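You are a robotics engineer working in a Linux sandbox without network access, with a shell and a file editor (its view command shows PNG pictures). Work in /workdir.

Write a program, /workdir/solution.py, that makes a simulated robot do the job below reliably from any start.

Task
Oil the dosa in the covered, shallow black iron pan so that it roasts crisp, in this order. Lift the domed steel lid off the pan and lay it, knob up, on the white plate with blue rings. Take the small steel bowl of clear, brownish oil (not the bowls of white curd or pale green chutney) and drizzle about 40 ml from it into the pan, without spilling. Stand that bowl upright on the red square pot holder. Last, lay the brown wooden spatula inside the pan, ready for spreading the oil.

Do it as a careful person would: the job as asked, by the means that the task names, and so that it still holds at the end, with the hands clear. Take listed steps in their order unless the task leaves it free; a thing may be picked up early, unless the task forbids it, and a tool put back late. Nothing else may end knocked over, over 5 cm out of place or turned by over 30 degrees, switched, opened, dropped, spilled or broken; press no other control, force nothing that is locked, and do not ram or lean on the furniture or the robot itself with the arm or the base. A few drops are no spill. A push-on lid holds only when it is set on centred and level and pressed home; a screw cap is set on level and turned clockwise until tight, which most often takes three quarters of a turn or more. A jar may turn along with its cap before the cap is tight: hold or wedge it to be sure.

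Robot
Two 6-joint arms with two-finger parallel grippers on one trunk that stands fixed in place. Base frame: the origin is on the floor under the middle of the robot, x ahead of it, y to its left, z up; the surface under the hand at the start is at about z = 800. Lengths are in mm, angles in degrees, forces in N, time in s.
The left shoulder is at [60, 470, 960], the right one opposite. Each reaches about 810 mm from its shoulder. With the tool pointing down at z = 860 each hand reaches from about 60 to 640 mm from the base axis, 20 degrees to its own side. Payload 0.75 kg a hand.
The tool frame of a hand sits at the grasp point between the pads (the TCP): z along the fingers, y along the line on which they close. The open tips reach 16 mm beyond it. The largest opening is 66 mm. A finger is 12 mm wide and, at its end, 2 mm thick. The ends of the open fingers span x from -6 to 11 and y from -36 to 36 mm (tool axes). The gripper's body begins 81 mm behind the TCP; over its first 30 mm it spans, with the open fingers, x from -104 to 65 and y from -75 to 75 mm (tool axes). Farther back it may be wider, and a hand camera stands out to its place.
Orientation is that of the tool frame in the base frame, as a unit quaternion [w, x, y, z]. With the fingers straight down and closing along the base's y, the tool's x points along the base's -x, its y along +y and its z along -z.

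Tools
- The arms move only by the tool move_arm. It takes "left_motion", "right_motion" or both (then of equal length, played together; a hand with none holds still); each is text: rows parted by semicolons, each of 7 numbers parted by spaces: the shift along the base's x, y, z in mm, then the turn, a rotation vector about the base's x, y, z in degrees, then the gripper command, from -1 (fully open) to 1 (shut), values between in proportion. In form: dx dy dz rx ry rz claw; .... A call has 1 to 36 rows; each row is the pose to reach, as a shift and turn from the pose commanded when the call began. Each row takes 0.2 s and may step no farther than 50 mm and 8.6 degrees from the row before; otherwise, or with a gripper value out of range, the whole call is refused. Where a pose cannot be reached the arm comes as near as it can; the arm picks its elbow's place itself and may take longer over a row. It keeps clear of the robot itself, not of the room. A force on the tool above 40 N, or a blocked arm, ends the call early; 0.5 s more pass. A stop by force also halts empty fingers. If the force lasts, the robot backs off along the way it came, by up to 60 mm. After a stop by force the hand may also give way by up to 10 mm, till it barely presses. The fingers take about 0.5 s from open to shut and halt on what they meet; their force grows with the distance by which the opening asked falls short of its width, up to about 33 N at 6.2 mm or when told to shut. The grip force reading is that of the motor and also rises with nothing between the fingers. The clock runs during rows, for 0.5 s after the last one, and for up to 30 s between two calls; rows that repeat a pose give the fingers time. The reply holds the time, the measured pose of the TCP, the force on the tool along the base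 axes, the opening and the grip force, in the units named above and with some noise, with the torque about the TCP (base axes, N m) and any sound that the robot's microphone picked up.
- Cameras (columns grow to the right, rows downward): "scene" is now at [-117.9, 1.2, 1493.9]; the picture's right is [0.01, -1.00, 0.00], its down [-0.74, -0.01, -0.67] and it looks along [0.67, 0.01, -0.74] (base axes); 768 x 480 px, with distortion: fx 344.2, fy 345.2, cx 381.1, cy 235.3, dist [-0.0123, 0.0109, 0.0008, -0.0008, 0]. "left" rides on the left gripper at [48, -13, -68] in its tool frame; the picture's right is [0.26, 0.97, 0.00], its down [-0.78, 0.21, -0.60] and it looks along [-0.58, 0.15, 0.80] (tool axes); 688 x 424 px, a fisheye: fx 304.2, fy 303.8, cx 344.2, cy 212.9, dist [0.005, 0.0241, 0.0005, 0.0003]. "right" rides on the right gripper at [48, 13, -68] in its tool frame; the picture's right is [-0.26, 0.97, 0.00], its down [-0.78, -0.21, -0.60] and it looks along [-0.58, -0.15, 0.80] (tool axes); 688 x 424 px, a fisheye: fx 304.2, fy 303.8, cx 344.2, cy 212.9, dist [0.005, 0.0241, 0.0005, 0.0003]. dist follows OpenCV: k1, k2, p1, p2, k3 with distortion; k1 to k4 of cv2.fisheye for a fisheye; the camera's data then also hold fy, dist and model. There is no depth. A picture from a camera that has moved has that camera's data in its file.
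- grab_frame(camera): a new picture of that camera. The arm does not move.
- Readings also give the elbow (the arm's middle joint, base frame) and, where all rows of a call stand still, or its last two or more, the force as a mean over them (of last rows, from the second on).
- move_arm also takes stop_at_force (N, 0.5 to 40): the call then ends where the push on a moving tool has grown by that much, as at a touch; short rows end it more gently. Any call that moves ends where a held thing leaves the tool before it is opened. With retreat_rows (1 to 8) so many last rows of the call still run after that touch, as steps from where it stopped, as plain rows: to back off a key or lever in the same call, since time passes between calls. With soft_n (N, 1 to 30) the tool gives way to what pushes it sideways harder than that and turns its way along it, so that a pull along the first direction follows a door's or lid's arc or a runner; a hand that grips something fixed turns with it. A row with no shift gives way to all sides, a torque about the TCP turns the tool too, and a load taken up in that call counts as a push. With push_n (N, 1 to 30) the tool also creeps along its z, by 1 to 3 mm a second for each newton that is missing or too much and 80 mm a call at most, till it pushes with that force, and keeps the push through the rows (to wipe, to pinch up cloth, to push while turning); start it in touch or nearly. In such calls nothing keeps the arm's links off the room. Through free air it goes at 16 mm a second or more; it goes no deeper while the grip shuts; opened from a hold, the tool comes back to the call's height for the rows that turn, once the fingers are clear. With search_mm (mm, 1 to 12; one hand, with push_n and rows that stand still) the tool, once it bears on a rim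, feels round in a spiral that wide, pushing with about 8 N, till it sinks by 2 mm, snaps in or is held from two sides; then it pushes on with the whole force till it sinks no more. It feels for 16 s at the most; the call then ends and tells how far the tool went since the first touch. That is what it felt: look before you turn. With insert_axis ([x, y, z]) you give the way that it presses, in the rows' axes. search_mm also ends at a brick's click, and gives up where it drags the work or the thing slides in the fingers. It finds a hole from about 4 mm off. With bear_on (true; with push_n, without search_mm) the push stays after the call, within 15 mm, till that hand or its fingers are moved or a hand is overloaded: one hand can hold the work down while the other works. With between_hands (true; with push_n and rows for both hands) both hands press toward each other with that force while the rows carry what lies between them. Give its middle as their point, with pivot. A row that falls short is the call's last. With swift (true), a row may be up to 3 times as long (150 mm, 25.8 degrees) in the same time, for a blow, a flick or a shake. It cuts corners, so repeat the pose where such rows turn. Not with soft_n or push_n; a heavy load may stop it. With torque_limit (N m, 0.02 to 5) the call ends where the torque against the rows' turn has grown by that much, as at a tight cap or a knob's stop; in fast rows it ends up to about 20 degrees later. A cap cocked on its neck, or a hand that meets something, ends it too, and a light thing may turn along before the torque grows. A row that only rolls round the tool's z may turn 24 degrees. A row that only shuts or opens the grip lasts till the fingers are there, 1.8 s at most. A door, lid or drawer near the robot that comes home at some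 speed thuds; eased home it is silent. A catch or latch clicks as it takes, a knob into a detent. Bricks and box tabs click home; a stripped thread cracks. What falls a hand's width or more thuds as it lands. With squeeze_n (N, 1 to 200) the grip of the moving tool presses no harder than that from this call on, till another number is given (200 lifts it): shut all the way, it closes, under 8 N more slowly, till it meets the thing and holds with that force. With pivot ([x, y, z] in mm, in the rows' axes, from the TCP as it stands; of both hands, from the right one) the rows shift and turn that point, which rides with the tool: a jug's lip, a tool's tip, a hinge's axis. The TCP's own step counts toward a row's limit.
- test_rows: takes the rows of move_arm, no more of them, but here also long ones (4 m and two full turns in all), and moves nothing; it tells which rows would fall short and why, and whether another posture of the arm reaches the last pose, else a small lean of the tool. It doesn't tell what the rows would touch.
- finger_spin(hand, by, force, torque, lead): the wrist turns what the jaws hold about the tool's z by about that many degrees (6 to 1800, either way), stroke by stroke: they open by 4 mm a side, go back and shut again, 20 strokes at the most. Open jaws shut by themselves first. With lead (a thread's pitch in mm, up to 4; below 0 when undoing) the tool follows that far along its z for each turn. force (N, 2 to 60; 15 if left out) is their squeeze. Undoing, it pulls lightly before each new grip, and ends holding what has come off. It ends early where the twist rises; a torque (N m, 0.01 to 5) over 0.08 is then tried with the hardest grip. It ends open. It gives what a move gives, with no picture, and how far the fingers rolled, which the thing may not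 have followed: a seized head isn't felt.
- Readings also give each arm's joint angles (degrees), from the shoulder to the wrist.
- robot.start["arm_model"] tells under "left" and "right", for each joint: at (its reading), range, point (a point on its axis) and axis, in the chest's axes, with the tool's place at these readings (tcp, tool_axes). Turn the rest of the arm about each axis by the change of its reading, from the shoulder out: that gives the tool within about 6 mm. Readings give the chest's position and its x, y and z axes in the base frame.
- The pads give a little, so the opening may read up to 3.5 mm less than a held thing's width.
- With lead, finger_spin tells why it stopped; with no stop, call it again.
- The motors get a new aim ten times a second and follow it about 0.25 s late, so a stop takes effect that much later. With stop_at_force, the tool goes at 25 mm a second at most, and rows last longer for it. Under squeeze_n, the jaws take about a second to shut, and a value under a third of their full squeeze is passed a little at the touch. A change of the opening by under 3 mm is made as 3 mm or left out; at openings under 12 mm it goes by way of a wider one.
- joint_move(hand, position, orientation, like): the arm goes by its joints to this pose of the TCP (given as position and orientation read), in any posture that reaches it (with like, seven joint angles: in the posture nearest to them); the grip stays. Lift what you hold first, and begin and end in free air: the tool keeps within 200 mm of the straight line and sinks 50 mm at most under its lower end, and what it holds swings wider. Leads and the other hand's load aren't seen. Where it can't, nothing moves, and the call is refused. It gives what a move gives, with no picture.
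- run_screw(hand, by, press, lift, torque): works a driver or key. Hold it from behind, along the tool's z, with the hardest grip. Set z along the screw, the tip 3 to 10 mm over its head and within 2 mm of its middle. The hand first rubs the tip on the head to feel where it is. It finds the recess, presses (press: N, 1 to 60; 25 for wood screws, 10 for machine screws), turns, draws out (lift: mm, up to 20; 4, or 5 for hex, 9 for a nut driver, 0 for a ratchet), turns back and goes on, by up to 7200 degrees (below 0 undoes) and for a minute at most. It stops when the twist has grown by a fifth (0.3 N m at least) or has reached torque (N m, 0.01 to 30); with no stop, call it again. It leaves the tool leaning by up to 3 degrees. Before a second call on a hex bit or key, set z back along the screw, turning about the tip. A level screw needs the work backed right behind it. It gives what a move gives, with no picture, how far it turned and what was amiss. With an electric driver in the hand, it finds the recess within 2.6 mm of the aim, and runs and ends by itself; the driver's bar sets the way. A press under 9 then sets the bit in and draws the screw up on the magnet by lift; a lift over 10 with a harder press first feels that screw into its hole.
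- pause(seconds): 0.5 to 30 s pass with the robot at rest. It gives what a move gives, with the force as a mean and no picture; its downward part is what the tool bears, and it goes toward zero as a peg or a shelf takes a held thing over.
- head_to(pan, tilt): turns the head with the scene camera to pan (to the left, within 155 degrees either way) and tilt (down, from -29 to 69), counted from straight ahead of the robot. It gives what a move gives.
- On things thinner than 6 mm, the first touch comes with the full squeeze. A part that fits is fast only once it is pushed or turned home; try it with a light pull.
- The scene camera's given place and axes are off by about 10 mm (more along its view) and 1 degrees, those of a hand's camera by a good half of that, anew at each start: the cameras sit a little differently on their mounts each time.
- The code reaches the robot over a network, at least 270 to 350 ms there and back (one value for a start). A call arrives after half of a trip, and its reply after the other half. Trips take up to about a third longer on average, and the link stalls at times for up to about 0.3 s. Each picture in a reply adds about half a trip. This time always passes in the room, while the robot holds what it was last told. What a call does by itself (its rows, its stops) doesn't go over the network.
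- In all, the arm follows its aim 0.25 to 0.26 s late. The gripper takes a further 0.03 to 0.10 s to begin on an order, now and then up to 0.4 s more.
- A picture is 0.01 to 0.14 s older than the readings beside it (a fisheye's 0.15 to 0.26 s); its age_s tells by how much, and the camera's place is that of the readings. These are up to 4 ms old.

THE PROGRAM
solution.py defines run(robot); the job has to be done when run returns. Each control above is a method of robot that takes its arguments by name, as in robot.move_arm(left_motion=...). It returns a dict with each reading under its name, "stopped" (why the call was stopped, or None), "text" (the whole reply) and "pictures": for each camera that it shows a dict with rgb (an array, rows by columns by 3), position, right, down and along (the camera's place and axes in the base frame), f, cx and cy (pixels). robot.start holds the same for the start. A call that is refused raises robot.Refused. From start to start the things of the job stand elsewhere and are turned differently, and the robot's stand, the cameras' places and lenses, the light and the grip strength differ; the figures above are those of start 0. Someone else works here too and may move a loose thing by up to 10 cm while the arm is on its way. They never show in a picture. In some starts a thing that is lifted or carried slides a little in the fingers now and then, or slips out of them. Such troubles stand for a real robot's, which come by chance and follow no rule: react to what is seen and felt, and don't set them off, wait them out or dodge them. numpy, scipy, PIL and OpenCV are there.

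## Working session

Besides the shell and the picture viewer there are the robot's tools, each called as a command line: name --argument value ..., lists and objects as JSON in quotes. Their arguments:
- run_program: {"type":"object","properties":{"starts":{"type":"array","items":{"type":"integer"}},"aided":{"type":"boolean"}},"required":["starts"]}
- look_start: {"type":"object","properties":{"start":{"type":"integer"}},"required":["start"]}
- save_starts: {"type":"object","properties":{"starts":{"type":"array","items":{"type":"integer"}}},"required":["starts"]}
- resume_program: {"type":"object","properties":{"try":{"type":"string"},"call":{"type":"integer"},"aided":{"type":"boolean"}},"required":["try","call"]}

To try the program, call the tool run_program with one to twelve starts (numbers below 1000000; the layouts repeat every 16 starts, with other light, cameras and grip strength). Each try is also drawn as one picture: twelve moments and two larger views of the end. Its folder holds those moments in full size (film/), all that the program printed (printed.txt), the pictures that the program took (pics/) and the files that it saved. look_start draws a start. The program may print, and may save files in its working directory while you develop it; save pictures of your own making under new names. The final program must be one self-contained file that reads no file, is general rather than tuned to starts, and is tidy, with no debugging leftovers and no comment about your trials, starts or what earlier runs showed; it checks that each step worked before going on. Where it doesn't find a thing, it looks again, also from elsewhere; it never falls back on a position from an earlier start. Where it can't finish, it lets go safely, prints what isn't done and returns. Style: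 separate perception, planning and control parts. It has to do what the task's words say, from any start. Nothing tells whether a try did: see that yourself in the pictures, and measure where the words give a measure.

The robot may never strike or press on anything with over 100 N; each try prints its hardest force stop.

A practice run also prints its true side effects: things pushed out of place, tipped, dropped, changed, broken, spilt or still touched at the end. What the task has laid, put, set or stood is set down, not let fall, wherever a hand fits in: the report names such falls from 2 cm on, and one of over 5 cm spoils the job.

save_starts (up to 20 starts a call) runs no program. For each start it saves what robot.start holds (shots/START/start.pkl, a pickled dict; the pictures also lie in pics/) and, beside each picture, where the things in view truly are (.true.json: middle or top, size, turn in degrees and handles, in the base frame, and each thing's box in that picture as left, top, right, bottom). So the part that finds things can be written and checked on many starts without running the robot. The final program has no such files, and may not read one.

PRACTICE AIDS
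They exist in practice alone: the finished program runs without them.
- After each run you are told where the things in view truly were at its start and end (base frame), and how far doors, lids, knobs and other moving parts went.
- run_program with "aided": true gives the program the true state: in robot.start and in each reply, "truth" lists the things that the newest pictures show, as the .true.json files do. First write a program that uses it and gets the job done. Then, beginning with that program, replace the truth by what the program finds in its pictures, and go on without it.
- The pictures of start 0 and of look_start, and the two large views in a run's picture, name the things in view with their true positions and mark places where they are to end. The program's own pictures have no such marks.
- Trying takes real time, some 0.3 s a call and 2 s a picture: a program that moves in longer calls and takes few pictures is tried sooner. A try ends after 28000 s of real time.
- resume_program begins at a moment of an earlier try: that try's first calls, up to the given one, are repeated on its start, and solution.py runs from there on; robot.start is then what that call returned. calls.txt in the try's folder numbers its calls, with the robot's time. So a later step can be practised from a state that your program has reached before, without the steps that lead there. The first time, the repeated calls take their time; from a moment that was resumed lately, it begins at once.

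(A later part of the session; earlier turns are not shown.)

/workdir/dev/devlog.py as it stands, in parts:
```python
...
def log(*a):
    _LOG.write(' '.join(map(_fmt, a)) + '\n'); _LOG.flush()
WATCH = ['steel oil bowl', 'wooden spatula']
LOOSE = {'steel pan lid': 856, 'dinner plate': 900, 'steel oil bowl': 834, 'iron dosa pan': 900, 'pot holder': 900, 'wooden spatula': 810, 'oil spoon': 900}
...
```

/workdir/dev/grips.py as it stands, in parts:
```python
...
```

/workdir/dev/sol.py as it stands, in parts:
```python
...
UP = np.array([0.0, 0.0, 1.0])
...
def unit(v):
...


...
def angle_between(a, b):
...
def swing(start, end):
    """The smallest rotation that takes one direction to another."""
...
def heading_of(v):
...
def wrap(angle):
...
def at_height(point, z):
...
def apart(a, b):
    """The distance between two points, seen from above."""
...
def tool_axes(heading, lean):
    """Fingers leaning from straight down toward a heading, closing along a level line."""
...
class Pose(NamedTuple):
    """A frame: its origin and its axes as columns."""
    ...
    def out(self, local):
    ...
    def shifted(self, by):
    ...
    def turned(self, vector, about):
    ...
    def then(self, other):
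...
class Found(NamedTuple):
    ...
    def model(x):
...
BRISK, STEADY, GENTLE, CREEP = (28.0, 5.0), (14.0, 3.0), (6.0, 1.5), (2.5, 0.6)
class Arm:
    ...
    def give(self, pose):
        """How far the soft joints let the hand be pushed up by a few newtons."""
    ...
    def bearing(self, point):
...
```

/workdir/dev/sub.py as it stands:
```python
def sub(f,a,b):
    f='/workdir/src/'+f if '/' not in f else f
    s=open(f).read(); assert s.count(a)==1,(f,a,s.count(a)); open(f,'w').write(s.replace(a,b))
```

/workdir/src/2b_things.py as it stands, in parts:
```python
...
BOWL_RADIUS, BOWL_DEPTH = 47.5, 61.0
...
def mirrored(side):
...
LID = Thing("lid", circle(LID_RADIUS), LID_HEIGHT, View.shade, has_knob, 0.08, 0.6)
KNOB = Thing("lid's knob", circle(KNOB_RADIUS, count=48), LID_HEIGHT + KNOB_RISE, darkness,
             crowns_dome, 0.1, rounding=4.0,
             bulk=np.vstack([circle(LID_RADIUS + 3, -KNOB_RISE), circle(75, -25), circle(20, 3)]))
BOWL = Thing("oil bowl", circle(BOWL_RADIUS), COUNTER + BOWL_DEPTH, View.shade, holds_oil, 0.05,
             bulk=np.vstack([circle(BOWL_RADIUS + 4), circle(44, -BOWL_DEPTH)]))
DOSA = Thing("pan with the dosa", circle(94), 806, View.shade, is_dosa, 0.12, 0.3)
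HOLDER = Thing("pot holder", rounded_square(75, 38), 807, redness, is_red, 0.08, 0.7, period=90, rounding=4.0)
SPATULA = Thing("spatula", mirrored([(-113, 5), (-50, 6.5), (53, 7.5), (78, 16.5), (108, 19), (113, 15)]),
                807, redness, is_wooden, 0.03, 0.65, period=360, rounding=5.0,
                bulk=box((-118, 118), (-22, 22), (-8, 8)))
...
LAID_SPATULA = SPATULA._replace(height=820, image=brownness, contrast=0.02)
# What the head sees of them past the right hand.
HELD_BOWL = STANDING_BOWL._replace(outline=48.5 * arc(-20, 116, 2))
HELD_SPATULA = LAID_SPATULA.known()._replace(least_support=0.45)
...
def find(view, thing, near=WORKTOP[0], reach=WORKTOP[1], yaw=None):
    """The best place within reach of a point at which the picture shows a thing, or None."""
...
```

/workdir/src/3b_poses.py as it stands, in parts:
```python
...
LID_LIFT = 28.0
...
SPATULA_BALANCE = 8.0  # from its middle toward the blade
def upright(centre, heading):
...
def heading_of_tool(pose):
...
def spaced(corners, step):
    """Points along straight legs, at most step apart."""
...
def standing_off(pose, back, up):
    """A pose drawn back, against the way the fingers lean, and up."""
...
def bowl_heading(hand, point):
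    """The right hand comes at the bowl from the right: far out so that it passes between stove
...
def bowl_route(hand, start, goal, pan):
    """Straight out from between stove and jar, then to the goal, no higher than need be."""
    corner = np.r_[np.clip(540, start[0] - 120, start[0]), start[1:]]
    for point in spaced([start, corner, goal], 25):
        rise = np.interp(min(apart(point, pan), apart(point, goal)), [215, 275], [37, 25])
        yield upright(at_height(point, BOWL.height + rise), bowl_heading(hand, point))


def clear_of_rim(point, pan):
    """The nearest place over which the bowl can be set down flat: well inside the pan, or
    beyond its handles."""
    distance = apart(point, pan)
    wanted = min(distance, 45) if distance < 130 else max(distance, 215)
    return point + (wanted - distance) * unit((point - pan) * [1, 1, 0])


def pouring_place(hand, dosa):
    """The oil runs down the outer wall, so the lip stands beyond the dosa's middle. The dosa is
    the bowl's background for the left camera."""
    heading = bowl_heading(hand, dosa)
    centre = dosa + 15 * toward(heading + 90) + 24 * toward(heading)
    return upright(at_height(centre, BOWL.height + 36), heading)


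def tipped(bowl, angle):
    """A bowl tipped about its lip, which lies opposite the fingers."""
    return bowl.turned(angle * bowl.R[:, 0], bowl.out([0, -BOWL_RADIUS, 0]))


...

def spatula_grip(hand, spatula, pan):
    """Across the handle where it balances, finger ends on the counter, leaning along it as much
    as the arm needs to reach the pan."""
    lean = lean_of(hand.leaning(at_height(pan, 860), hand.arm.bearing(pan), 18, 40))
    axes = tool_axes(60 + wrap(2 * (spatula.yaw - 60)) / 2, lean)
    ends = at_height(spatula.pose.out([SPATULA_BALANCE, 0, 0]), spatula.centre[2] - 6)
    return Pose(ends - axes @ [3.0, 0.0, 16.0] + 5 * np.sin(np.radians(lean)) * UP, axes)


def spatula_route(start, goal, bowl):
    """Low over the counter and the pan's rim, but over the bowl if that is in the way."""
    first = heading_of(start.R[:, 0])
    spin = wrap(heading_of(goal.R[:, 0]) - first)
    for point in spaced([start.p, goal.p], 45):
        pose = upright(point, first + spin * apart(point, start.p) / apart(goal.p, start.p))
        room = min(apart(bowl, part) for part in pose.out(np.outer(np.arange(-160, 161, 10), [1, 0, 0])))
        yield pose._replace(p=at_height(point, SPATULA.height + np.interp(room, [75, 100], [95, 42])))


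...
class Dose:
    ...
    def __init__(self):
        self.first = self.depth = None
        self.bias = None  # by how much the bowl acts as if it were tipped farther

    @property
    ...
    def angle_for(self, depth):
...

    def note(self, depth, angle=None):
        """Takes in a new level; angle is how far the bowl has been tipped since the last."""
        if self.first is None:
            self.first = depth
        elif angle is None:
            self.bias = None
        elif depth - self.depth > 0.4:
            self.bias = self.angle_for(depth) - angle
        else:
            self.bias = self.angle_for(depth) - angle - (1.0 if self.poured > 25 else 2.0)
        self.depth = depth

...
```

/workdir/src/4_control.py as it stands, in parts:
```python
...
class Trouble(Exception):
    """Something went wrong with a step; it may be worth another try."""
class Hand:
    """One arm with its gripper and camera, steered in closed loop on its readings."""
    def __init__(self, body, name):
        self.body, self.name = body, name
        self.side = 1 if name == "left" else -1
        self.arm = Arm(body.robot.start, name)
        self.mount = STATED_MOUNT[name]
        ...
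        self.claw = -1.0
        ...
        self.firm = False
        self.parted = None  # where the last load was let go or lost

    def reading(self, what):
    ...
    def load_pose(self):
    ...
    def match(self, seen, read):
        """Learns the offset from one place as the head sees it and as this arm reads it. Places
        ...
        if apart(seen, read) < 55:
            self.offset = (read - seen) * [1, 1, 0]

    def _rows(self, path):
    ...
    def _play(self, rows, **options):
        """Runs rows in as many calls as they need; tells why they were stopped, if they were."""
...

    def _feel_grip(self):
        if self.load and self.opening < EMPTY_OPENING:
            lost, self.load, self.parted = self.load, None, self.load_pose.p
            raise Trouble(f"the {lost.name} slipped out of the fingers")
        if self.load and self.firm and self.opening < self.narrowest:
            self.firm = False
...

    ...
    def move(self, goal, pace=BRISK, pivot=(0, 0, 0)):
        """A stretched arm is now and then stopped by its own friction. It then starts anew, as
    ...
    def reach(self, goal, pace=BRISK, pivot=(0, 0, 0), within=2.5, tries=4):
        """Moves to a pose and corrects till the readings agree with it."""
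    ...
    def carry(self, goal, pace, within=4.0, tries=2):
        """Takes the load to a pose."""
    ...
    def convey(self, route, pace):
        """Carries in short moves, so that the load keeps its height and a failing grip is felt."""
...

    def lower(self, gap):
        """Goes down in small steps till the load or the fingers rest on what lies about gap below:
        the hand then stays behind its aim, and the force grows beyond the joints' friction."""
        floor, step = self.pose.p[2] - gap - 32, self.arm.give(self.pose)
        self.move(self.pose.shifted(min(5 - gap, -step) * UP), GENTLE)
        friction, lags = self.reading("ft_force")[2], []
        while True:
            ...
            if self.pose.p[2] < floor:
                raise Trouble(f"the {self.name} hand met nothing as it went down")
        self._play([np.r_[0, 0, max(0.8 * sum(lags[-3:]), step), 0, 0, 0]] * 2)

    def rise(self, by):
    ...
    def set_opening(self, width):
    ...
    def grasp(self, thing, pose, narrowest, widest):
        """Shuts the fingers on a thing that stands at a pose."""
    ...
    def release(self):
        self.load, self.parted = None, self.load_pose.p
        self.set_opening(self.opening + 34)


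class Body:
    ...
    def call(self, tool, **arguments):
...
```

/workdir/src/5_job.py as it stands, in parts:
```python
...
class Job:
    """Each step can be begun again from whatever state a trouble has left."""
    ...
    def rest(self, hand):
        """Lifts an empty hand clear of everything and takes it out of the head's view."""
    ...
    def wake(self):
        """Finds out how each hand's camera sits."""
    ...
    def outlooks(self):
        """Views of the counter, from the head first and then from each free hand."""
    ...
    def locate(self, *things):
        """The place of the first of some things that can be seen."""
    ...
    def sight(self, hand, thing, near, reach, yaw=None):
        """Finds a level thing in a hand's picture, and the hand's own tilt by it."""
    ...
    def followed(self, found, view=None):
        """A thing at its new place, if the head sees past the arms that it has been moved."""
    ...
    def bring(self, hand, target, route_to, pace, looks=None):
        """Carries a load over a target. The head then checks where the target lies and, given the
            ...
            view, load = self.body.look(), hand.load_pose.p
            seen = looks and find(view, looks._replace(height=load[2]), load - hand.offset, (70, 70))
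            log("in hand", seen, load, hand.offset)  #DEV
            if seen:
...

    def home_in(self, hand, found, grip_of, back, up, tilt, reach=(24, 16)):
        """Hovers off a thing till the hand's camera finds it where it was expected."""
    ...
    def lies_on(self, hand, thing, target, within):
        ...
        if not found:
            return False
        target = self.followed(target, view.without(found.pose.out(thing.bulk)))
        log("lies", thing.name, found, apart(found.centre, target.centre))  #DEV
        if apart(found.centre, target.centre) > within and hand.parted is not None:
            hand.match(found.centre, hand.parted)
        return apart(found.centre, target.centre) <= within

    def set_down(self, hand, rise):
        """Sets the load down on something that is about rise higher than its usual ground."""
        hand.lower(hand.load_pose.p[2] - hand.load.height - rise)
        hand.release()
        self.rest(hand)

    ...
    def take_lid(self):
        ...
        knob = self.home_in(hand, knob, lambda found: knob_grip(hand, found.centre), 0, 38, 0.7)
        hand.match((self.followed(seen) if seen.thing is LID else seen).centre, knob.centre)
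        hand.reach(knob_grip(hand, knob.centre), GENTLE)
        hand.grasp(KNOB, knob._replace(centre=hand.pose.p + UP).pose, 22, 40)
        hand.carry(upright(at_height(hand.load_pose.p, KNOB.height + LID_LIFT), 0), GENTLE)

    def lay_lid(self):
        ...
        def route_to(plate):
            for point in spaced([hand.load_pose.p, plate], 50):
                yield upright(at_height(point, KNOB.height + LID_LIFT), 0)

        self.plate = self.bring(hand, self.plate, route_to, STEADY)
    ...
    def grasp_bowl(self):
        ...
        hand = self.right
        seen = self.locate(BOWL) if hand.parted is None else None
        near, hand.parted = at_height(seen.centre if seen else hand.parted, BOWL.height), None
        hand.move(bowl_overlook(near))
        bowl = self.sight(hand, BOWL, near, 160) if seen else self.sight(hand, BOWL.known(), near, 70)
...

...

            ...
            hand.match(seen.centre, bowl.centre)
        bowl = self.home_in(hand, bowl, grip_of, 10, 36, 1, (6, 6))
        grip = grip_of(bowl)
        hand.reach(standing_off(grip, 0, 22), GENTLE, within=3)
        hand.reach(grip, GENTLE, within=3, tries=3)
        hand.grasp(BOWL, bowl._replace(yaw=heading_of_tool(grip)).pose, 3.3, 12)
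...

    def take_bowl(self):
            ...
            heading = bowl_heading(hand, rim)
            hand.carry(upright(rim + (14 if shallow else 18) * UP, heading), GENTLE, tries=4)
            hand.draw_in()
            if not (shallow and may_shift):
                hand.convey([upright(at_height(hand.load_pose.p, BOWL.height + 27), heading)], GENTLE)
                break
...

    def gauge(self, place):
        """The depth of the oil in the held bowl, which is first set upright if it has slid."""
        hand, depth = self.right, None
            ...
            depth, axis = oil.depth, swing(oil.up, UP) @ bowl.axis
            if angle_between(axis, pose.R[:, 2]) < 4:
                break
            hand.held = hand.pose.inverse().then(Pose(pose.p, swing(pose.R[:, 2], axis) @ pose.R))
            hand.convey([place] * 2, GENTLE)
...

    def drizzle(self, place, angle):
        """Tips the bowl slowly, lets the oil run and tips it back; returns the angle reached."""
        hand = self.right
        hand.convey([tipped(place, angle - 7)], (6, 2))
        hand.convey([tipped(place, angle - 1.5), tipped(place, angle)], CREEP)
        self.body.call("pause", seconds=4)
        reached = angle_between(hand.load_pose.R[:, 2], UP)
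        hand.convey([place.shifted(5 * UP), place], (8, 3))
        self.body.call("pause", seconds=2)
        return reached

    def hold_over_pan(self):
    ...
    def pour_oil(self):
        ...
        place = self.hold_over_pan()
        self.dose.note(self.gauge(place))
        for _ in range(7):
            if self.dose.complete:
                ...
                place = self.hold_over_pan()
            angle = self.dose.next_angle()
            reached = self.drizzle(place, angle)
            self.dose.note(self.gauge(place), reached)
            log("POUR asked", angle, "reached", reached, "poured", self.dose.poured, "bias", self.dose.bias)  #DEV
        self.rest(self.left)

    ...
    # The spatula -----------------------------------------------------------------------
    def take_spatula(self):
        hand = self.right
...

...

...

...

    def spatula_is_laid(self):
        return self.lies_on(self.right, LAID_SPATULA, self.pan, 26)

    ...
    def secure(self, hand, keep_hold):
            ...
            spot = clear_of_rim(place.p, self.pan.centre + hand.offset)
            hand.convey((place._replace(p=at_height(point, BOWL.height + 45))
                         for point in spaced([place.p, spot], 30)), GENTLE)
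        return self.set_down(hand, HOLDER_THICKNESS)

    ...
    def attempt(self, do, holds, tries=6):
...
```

```bash
cd /workdir
python3 - <<'E'
import sys; sys.path.insert(0,'dev')
from sub import sub
# --- perception: the fallen spatula
sub('2b_things.py','''# What the head sees of them past the right hand.''','''# Across the pan's rim the spatula lies aslant and its blade is turned any way.
FALLEN_SPATULA = LAID_SPATULA._replace(
    outline=mirrored([(-113, 5), (-50, 6.5), (53, 7.5), (108, 7.5), (113, 6)]), least_support=0.35, rounding=6.0)
# What the head sees of them past the right hand.''')
# --- planning
sub('3b_poses.py','''    corner = np.r_[np.clip(540, start[0] - 120, start[0]), start[1:]]
    for point in spaced([start, corner, goal], 25):
        rise = np.interp(min(apart(point, pan), apart(point, goal)), [215, 275], [37, 25])
        yield upright(at_height(point, BOWL.height + rise), bowl_heading(hand, point))
''','''    corner = np.r_[np.clip(540, start[0] - 120, start[0]), start[1:]]
    for point in spaced([start, corner, goal], 25):
        rise = np.interp(apart(point, pan), [20, 45, 215, 260], [32, 37, 37, 26])
        yield upright(hand.level(point, BOWL.height + rise), bowl_heading(hand, point))
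''')
sub('3b_poses.py','''    """The nearest place over which the bowl can be set down flat: well inside the pan, or
    beyond its handles."""
    distance = apart(point, pan)
    wanted = min(distance, 45) if distance < 130 else max(distance, 215)''','''    """The nearest place at which the bowl stands wholly inside or outside the pan."""
    distance = apart(point, pan)
    wanted = min(distance, 52) if distance < 118 else max(distance, 172)''')
sub('3b_poses.py','''    return upright(at_height(centre, BOWL.height + 36), heading)''','''    return upright(hand.level(centre, BOWL.height + 31), heading)''')
sub('3b_poses.py','''    """A bowl tipped about its lip, which lies opposite the fingers."""
    return bowl.turned(angle * bowl.R[:, 0], bowl.out([0, -BOWL_RADIUS, 0]))
''','''    """A bowl tipped about its lip, which lies opposite the fingers, and lowered so that its heel
    is close above the dosa."""
    bowl = bowl.turned(angle * bowl.R[:, 0], bowl.out([0, -BOWL_RADIUS, 0]))
    return bowl.shifted(-np.interp(angle, [0, 22, 36], [0, 17, 26]) * UP)
''')
sub('3b_poses.py','''    axes = tool_axes(60 + wrap(2 * (spatula.yaw - 60)) / 2, lean)
    ends = at_height(spatula.pose.out([SPATULA_BALANCE, 0, 0]), spatula.centre[2] - 6)
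    return Pose(ends - axes @ [3.0, 0.0, 16.0] + 5 * np.sin(np.radians(lean)) * UP, axes)
''','''    axes = swing(UP, spatula.axis) @ tool_axes(either_way(spatula.yaw, 60), lean)
    ends = spatula.pose.out([SPATULA_BALANCE, 0, -6])
    return Pose(ends - axes @ [3.0, 0.0, 16.0] + 5 * np.sin(np.radians(lean)) * UP, axes)
''')
sub('3b_poses.py','''def spatula_grip(hand, spatula, pan):''','''def either_way(heading, wanted):
    """A heading or its opposite, whichever is nearer to a wanted one."""
    return wanted + wrap(2 * (heading - wanted)) / 2


def unrolled(spatula):
    """A spatula's place with only its slant along the handle."""
    along = spatula.pose.R[:, 0]
    return spatula._replace(axis=unit(np.cross(along, np.cross(UP, along))))


def spatula_grip(hand, spatula, pan):''')
sub('3b_poses.py','''def spatula_route(start, goal, bowl):
    """Low over the counter and the pan's rim, but over the bowl if that is in the way."""
    first = heading_of(start.R[:, 0])
    spin = wrap(heading_of(goal.R[:, 0]) - first)
    for point in spaced([start.p, goal.p], 45):
        pose = upright(point, first + spin * apart(point, start.p) / apart(goal.p, start.p))
        room = min(apart(bowl, part) for part in pose.out(np.outer(np.arange(-160, 161, 10), [1, 0, 0])))
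        yield pose._replace(p=at_height(point, SPATULA.height + np.interp(room, [75, 100], [95, 42])))
''','''def spatula_route(hand, pan, bowl):
    """Low over the counter and the pan's rim, but over the bowl if that is in the way."""
    start, first = hand.load_pose.p, heading_of(hand.load_pose.R[:, 0])
    spin = wrap(hand.arm.bearing(pan) - heading_of_tool(hand.pose))
    for point in spaced([start, pan], 45):
        pose = upright(point, first + spin * apart(point, start) / apart(pan, start))
        room = min(apart(bowl, part) for part in pose.out(np.outer(np.arange(-160, 161, 10), [1, 0, 0])))
        yield pose._replace(p=hand.level(point, SPATULA.height + np.interp(room, [75, 100], [95, 42])))
''')
sub('3b_poses.py','''        self.bias = None  # by how much the bowl acts as if it were tipped farther
''','''        self.bias = 0.0  # by how much the bowl acts as if it were tipped farther
        self.trust = 0.4  # the share of what is missing that the next pour may aim at
''')
s=open('src/3b_poses.py').read()
s=s[:s.index('    def note(self, depth, angle=None):')]+'''    def begin(self, depth):
        """Takes in the level in a bowl that has yet to show how it pours."""
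        self.first = depth if self.first is None else self.first
        self.depth, self.bias, self.trust = depth, 0.0, 0.4

    def note(self, depth, angle, rolled):
        """Takes in the level after a pour, in which the bowl rolled in the fingers by so much."""
        ran, self.depth = depth - self.depth > 0.4, depth
        self.bias = self.angle_for(depth) - angle - (0.0 if ran else 1.0 if self.poured > 25 else 2.0)
        self.trust = 0.7 if rolled > 1.5 or self.WANTED - self.poured > 30 else 1.0

    def next_angle(self):
        fall = self.trust * (self.WANTED - self.poured) / self.ML_PER_MM
        return self.angle_for(self.depth + fall) - self.bias
'''
open('src/3b_poses.py','w').write(s)
# --- control
sub('4_control.py','''        self.parted = None  # where the last load was let go or lost
''','''        self.parted = {}  # where loads were let go or lost, by their names
''')
sub('4_control.py','''            self.offset = (read - seen) * [1, 1, 0]
''','''            self.offset[:2] = (read - seen)[:2]

    def level(self, point, z):
        """The point at a true height, as this arm reads it."""
        return at_height(point, z + self.offset[2])
''')
sub('4_control.py','''            lost, self.load, self.parted = self.load, None, self.load_pose.p
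            raise Trouble(f"the {lost.name} slipped out of the fingers")
''','''            raise Trouble(f"the {self._part().name} slipped out of the fingers")
''')
sub('4_control.py','''    def _feel_grip(self):''','''    def _part(self):
        load, self.load = self.load, None
        self.parted[load.name] = self.load_pose
        return load

    def _feel_grip(self):''')
sub('4_control.py','''        self.load, self.parted = None, self.load_pose.p
        self.set_opening''','''        self._part()
        self.set_opening''')
sub('4_control.py','''    def lower(self, gap):
        """Goes down in small steps till the load or the fingers rest on what lies about gap below:
        the hand then stays behind its aim, and the force grows beyond the joints' friction."""
        floor, step = self.pose.p[2] - gap - 32, self.arm.give(self.pose)
''','''    def lower(self, gap, beyond):
        """Goes down in small steps till the load or the fingers rest on what lies about gap below:
        the hand then stays behind its aim, and the force grows beyond the joints' friction.
        Tells whether that happened before it had gone so far beyond."""
        floor, step = self.pose.p[2] - gap - beyond, self.arm.give(self.pose)
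''')
sub('4_control.py','''                raise Trouble(f"the {self.name} hand met nothing as it went down")
        self._play([np.r_[0, 0, max(0.8 * sum(lags[-3:]), step), 0, 0, 0]] * 2)
''','''                return False
        self._play([np.r_[0, 0, max(0.8 * sum(lags[-3:]), step), 0, 0, 0]] * 2)
        return True
''')
# --- job
sub('5_job.py','''            seen = looks and find(view, looks._replace(height=load[2]), load - hand.offset, (70, 70))
''','''            near = load - hand.offset
            seen = looks and find(view, looks._replace(height=near[2]), near, (70, 70))
''')
sub('5_job.py','''        if apart(found.centre, target.centre) > within and hand.parted is not None:
            hand.match(found.centre, hand.parted)
''','''        if apart(found.centre, target.centre) > within and thing.name in hand.parted:
            hand.match(found.centre, hand.parted[thing.name].p)
''')
sub('5_job.py','''        hand.lower(hand.load_pose.p[2] - hand.load.height - rise)
''','''        if not hand.lower(hand.load_pose.p[2] - hand.offset[2] - hand.load.height - rise, 36):
            raise Trouble(f"the {hand.load.name} met nothing as it went down")
''')
sub('5_job.py','''        hand.match((self.followed(seen) if seen.thing is LID else seen).centre, knob.centre)
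''','''        if KNOB.name not in hand.parted:
            hand.match((self.followed(seen) if seen.thing is LID else seen).centre, knob.centre)
            hand.offset[2] = knob.centre[2] - KNOB.height
''')
sub('5_job.py','''        hand.carry(upright(at_height(hand.load_pose.p, KNOB.height + LID_LIFT), 0), GENTLE)
''','''        hand.carry(upright(hand.level(hand.load_pose.p, KNOB.height + LID_LIFT), 0), GENTLE)
''')
sub('5_job.py','''                yield upright(at_height(point, KNOB.height + LID_LIFT), 0)
''','''                yield upright(hand.level(point, KNOB.height + LID_LIFT), 0)
''')
sub('5_job.py','''        seen = self.locate(BOWL) if hand.parted is None else None
        near, hand.parted = at_height(seen.centre if seen else hand.parted, BOWL.height), None
''','''        parted = hand.parted.pop(BOWL.name, None)
        seen = None if parted else self.locate(BOWL)
        near = at_height(seen.centre if seen else parted.p, BOWL.height)
''')
sub('5_job.py','''        bowl = self.home_in(hand, bowl, grip_of, 10, 36, 1, (6, 6))
''','''        bowl = self.home_in(hand, bowl, grip_of, 10, 36, 1, (6, 6))
        if seen:
            hand.offset[2] = bowl.centre[2] - BOWL.height
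''')
sub('5_job.py','''            hand.carry(upright(rim + (14 if shallow else 18) * UP, heading), GENTLE, tries=4)
''','''            hand.carry(upright(rim + 14 * UP, heading), GENTLE, tries=4)
''')
sub('5_job.py','''hand.convey([upright(at_height(hand.load_pose.p, BOWL.height + 27), heading)], GENTLE)''','''hand.convey([upright(at_height(hand.load_pose.p, rim[2] + 26), heading)], GENTLE)''')
sub('5_job.py','''    def gauge(self, place):
        """The depth of the oil in the held bowl, which is first set upright if it has slid."""''','''    def gauge(self, place, askew):
        """The depth of the oil in the held bowl, which is first set upright if it leans more
        than askew."""''')
sub('5_job.py','''            if angle_between(axis, pose.R[:, 2]) < 4:
                break
''','''            if angle_between(axis, pose.R[:, 2]) < askew:
                break
            askew = 4
''')
sub('5_job.py','''        """Tips the bowl slowly, lets the oil run and tips it back; returns the angle reached."""
        hand = self.right
        hand.convey([tipped(place, angle - 7)], (6, 2))
        hand.convey([tipped(place, angle - 1.5), tipped(place, angle)], CREEP)
        self.body.call("pause", seconds=4)
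        reached = angle_between(hand.load_pose.R[:, 2], UP)
        hand.convey([place.shifted(5 * UP), place], (8, 3))
        self.body.call("pause", seconds=2)
        return reached
''','''        """Tips the bowl slowly, lets the oil run, tips it back and gauges what has gone."""
        hand = self.right
        hand.convey([tipped(place, angle - 7)], (6, 2))
        hand.convey([tipped(place, angle - 1.5), tipped(place, angle)], CREEP)
        self.body.call("pause", seconds=4)
        farthest, before = hand.pose, angle_between(hand.load_pose.R[:, 2], UP)
        hand.convey([place.shifted(5 * UP), place], (8, 3))
        self.body.call("pause", seconds=2)
        depth = self.gauge(place, 4)
        reached = angle_between(farthest.then(hand.held).R[:, 2], UP)
        self.dose.note(depth, reached, abs(reached - before))
        log("POUR asked", angle, "reached", before, reached, "poured", self.dose.poured, "bias", self.dose.bias)  #DEV
''')
sub('5_job.py','''        self.dose.note(self.gauge(place))
''','''        self.dose.begin(self.gauge(place, 2))
''')
sub('5_job.py','''            angle = self.dose.next_angle()
            reached = self.drizzle(place, angle)
            self.dose.note(self.gauge(place), reached)
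            log("POUR asked", angle, "reached", reached, "poured", self.dose.poured, "bias", self.dose.bias)  #DEV
''','''            self.drizzle(place, self.dose.next_angle())
''')
s=open('src/5_job.py').read()
a=s.index('    def take_spatula(self):'); b=s.index('    def spatula_is_laid(self):')
s=s[:a]+'''    def find_spatula(self):
        """The spatula as the right hand sees it from close above: where it left the fingers, if it
        has, or else anywhere on the counter."""
        hand = self.right
        parted = hand.parted.pop(SPATULA.name, None)
        fallen = parted and find(next(self.outlooks()), FALLEN_SPATULA, parted.p - hand.offset, (70, 70),
                                 heading_of(parted.R[:, 0]))
        log("fallen", fallen)  #DEV

        def grip_of(found):
            return spatula_grip(hand, found._replace(axis=UP), self.pan.centre)

        if fallen:
            spatula = fallen._replace(centre=fallen.centre + hand.offset)
            hand.move(standing_off(grip_of(spatula), 45, 120))
            hand.set_opening(SPATULA_OPENING)
            spatula = unrolled(self.home_in(hand, spatula, grip_of, 45, 90, 10, (30, 24)))
            return unrolled(self.home_in(hand, spatula, grip_of, 0, 45, 4, (12, 8)))
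        seen = self.locate(SPATULA)
        hand.move(standing_off(grip_of(seen), 100, 170))
        spatula = self.sight(hand, SPATULA, seen.centre, 130)
        hand.set_opening(SPATULA_OPENING)
        spatula = self.home_in(hand, spatula, grip_of, 45, 70, 1)
        spatula = self.home_in(hand, spatula, grip_of, 0, 32, 1, (12, 8))
        hand.match(seen.centre, spatula.centre)
        return spatula._replace(axis=UP)

    def take_spatula(self):
        """The fingers feel for the ground under it, which tells its height best."""
        hand = self.right
        spatula = self.find_spatula()
        grip = spatula_grip(hand, spatula, self.pan.centre)
        hand.reach(standing_off(grip, 0, 14), GENTLE)
        if hand.lower(hand.pose.p[2] - grip.p[2], 16 if spatula.thing is SPATULA else 3):
            hand.rise(2.0)
            spatula = spatula._replace(centre=spatula.centre + (hand.pose.p - grip.p) * UP)
        across = hand.pose.R[:, 1]
        hand.grasp(SPATULA, spatula.pose.shifted(across * ((hand.pose.p - spatula.centre) @ across)), 6, 26)
        lifted = upright(hand.level(hand.load_pose.p, SPATULA.height + 42), spatula.yaw)
        hand.convey([lifted] * 2, GENTLE)

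    def lay_spatula(self):
        hand = self.right
        if not hand.load:
            self.pan = self.followed(self.pan)
            self.take_spatula()
        self.pan = self.bring(hand, self.pan, lambda pan: spatula_route(
            hand, pan, self.holder.centre + hand.offset), STEADY, HELD_SPATULA)
        hand.carry(upright(hand.level(self.pan.centre + hand.offset, LAID_SPATULA.height + 3),
                           heading_of(hand.load_pose.R[:, 0])), GENTLE)
        hand.release()
        self.rest(hand)

'''+s[b:]
open('src/5_job.py','w').write(s)
sub('5_job.py','''            hand.convey((place._replace(p=at_height(point, BOWL.height + 45))
                         for point in spaced([place.p, spot], 30)), GENTLE)
''','''            hand.convey((place._replace(p=point) for point in spaced([place.p, spot], 30)), GENTLE)
''')
E
cat > dev/e23.py <<'E'

# practice experiment: lets lid and spatula fall at several points of their way, to try the recovery
DROPS = {"lid's knob": [70, 110, 90], "spatula": [215, 150, 105, 60]}
_convey = Hand.convey
JOB = []
def _dropping(self, route, pace):
    route = list(route); todo = DROPS.get(self.load.name); job = JOB[0]
    start = self.load_pose.p
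    for pose in route:
        before = self.load_pose.p
        if todo and len(route) > 1 and apart(route[0].p, route[-1].p) > 1:
            if self.load is SPATULA:
                pan = job.pan.centre + self.offset
                over = todo[0] - apart(pose.p, pan)
            else:
                over = apart(pose.p, start) - todo[0]
            if over >= 0:
                _convey(self, [pose.shifted(over * unit((before - pose.p) * [1, 1, 0]))], pace)
                todo.pop(0); log('DROP', self.load.name, self.load_pose.p)
                name = self.load.name; self._part(); self.set_opening(self.opening + 8); self.set_opening(0)
                if self.opening > 2: self.set_opening(45)
                raise Trouble('test drop of ' + name)
        _convey(self, [pose], pace)
Hand.convey = _dropping
WATCH = ['wooden spatula', 'steel pan lid']
def run(robot):
    job = Job(robot); JOB.append(job); job.wake()
    ok = job.attempt(job.lay_lid, job.lid_is_laid)
    job.holder = job.locate(HOLDER); job.pan = job.locate(DOSA)
    print(ok, job.attempt(job.lay_spatula, job.spatula_is_laid, 7))
E
sed -i "s/^WATCH = \['steel oil bowl', 'wooden spatula'\]/WATCH = globals().get('WATCH', ['steel oil bowl', 'wooden spatula'])/" dev/devlog.py
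dev/build.sh dev/e23.py
```

```text
(no output)
```

run_program --starts '[33,34]' --aided true

```text
start 33: the program ran to its end; ended at 654 s after 263 calls; force stops 4, the hardest at 40 N; side effects: steel pan lid was let fall 3 cm into its place; picture: runs/023_start33/film.png
truly, at the start (base frame, mm): steel pan lid middle [400.0, -50.0, 852.0], turned -90.0 degrees; dinner plate middle [380.0, 270.0, 812.0], turned -90.0 degrees; steel oil bowl middle [688.0, -216.0, 831.0], turned -90.0 degrees; iron dosa pan middle [400.0, -50.0, 813.0], turned -90.0 degrees; pot holder middle [411.0, -423.0, 806.0], turned -96.0 degrees; wooden spatula middle [234.0, -386.0, 807.0], turned 90.0 degrees; right burner knob middle [588.0, -24.0, 881.0], turned to 0.0 degrees (shut 0.0, open 170.0); middle burner knob middle [588.0, 207.0, 881.0], turned to 0.0 degrees (shut 0.0, open 170.0); oil spoon middle [565.0, -250.0, 807.0], turned 82.0 degrees; lid middle [722.0, -313.0, 940.0], turned -72.0 degrees; black pepper jar middle [780.0, -445.0, 1045.0], turned 180.0 degrees; oil jar middle [722.0, -313.0, 874.0], turned -72.0 degrees; iron turner middle [260.0, 441.0, 804.0], turned -90.0 degrees; turmeric jar middle [765.0, -445.0, 923.0], turned 180.0 degrees; spice rack middle [778.0, -443.0, 951.0], turned -90.0 degrees
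truly, at the end (base frame, mm): steel pan lid middle [406.0, 79.0, 850.0], turned -90.0 degrees; dinner plate middle [380.0, 279.0, 815.0], turned -89.0 degrees; steel oil bowl middle [688.0, -216.0, 831.0], turned -90.0 degrees; iron dosa pan middle [400.0, -50.0, 813.0], turned -90.0 degrees; pot holder middle [411.0, -423.0, 806.0], turned -96.0 degrees; wooden spatula middle [391.0, -109.0, 824.0], turned 44.0 degrees; iron turner middle [260.0, 441.0, 804.0], turned -90.0 degrees; left burner knob middle [588.0, 433.0, 881.0], turned to 0.0 degrees (shut 0.0, open 170.0); dish cloth middle [303.0, -753.0, 801.0], its own corners [[224.0, -668.0, 801.0], [219.0, -827.0, 801.0], [378.0, -834.0, 801.0], [383.0, -675.0, 801.0]], 100% lying open
truly, parts that move: right burner knob turns from 0 (shut) to 170 (open) degrees: 0 at the start, 0 to 0 on the way, 0 at the end; middle burner knob turns from 0 (shut) to 170 (open) degrees: 0 at the start, 0 to 0 on the way, 0 at the end; left burner knob turns from 0 (shut) to 170 (open) degrees: 0 at the start, 0 to 0 on the way, 0 at the end
Trouble: test drop of lid's knob.
Trouble: the fingers missed the lid's knob.
Trouble: the lid's knob is not where it was seen.
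Trouble: the lid's knob is not where it was seen.
Trouble: the lid's knob is not where it was seen.
Trouble: the fingers missed the lid's knob.
Trouble: test drop of spatula.
Trouble: test drop of spatula.
Trouble: test drop of spatula.
Trouble: the spatula is not where it was seen.
Trouble: the spatula is not where it was seen.
Trouble: the spatula was not found.
Trouble: the spatula is not where it was seen.
False False

start 34: the program ran to its end; ended at 353 s after 158 calls; force stops 0; side effects: wooden spatula was let fall 2 cm into its place; picture: runs/023_start34/film.png
truly, at the start (base frame, mm): steel pan lid middle [450.0, 0.0, 852.0], turned -90.0 degrees; dinner plate middle [495.0, 400.0, 812.0], turned -93.0 degrees; steel oil bowl middle [738.0, -166.0, 831.0], turned -90.0 degrees; iron dosa pan middle [450.0, 0.0, 813.0], turned -90.0 degrees; pot holder middle [471.0, -303.0, 806.0], turned 54.0 degrees; wooden spatula middle [298.0, -419.0, 807.0], turned -72.0 degrees; oil spoon middle [615.0, -200.0, 807.0], turned 82.0 degrees; right burner knob middle [638.0, 25.0, 881.0], turned to 0.0 degrees (shut 0.0, open 170.0); lid middle [771.0, -263.0, 940.0], turned -72.0 degrees; paprika jar middle [740.0, -395.0, 1045.0], turned 180.0 degrees; oil jar middle [771.0, -263.0, 874.0], turned -72.0 degrees; middle burner knob middle [638.0, 257.0, 881.0], turned to 0.0 degrees (shut 0.0, open 170.0)
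truly, at the end (base frame, mm): steel pan lid middle [505.0, 409.0, 851.0], turned -89.0 degrees; dinner plate middle [494.0, 400.0, 812.0], turned -94.0 degrees; steel oil bowl middle [738.0, -166.0, 831.0], turned -90.0 degrees; iron dosa pan middle [450.0, 0.0, 813.0], turned -90.0 degrees; pot holder middle [471.0, -303.0, 806.0], turned 54.0 degrees; wooden spatula middle [398.0, -198.0, 820.0], turned -106.0 degrees; iron turner middle [310.0, 491.0, 804.0], turned -90.0 degrees; dish cloth middle [353.0, -703.0, 801.0], its own corners [[274.0, -618.0, 801.0], [269.0, -777.0, 801.0], [428.0, -785.0, 801.0], [433.0, -625.0, 801.0]], 100% lying open; left burner knob middle [638.0, 483.0, 881.0], turned to 0.0 degrees (shut 0.0, open 170.0); paprika jar middle [740.0, -395.0, 1045.0], turned 180.0 degrees
truly, parts that move: right burner knob turns from 0 (shut) to 170 (open) degrees: 0 at the start, 0 to 0 on the way, 0 at the end; middle burner knob turns from 0 (shut) to 170 (open) degrees: 0 at the start, 0 to 0 on the way, 0 at the end; left burner knob turns from 0 (shut) to 170 (open) degrees: 0 at the start, 0 to 0 on the way, 0 at the end; top right drawers drawer slides from 0 (shut) to 475 (open) mm: 0 at the start, 0 to 0 on the way, 0 at the end; second right drawers drawer slides from 0 (shut) to 475 (open) mm: 0 at the start, 0 to 0 on the way, 0 at the end; right pot cupboard door turns from 0 (shut) to 108 (open) degrees: 0 at the start, 0 to 0 on the way, 0 at the end
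Trouble: test drop of lid's knob.
Trouble: test drop of lid's knob.
Trouble: test drop of lid's knob.
Trouble: the spatula is not where it was seen.
Trouble: test drop of spatula.
Trouble: the spatula is not where it was seen.
Trouble: the spatula is not where it was seen.
Trouble: the spatula is not where it was seen.
Trouble: the spatula is not where it was seen.
Trouble: the spatula is not where it was seen.
True False
```

```bash
cd /workdir && wc -l src/*.py && ls runs | tail -20 && cat dev/build.sh && cat dev/lg.sh
```

```text
  212 src/1_geometry.py
  159 src/2a_fit.py
  246 src/2b_things.py
   98 src/2c_oil.py
   78 src/3a_arm.py
  185 src/3b_poses.py
  254 src/4_control.py
  405 src/5_job.py
 1637 total
016_start23
016_start24
017_start16
017_start19
017_start26
018_start24
019_start16
019_start26
020_start33
020_start34
020_start36
020_start37
020_start38
020_start41
021_start19
021_start24
021_start36
022_start19
023_start33
023_start34
#!/bin/bash
# build.sh final | dev | <experiment file>
cd /workdir
case $1 in
 final) cat src/[1-5]*.py | grep -v '#DEV$' > solution.py;;
 dev) cat src/[1-5]*.py dev/devlog.py > solution.py;;
 *) cat src/[1-5]*.py $1 dev/devlog.py > solution.py;;
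esac
cat src/[1-5]*.py | grep -v '#DEV$' > dev/sol.py
python3 -m py_compile solution.py dev/sol.py
#!/bin/bash
# lg.sh run [from to]: short log
f=$(ls -d /workdir/runs/$1*/log.txt | tail -1)
if [ -z "$2" ]; then grep -v "^  #.* \(move\|paus\|head\)" $f | grep -v "^  #.* pic" | cut -c1-190
else awk -v a=$2 -v b=$3 '{ if (match($0,/^  #[0-9]+/)) n=substr($0,4,RLENGTH-3)+0; if (n>=a && n<=b) print }' $f | sed 's/ q \[[^]]*\]//; s/  */ /g' | cut -c1-180; fi
```

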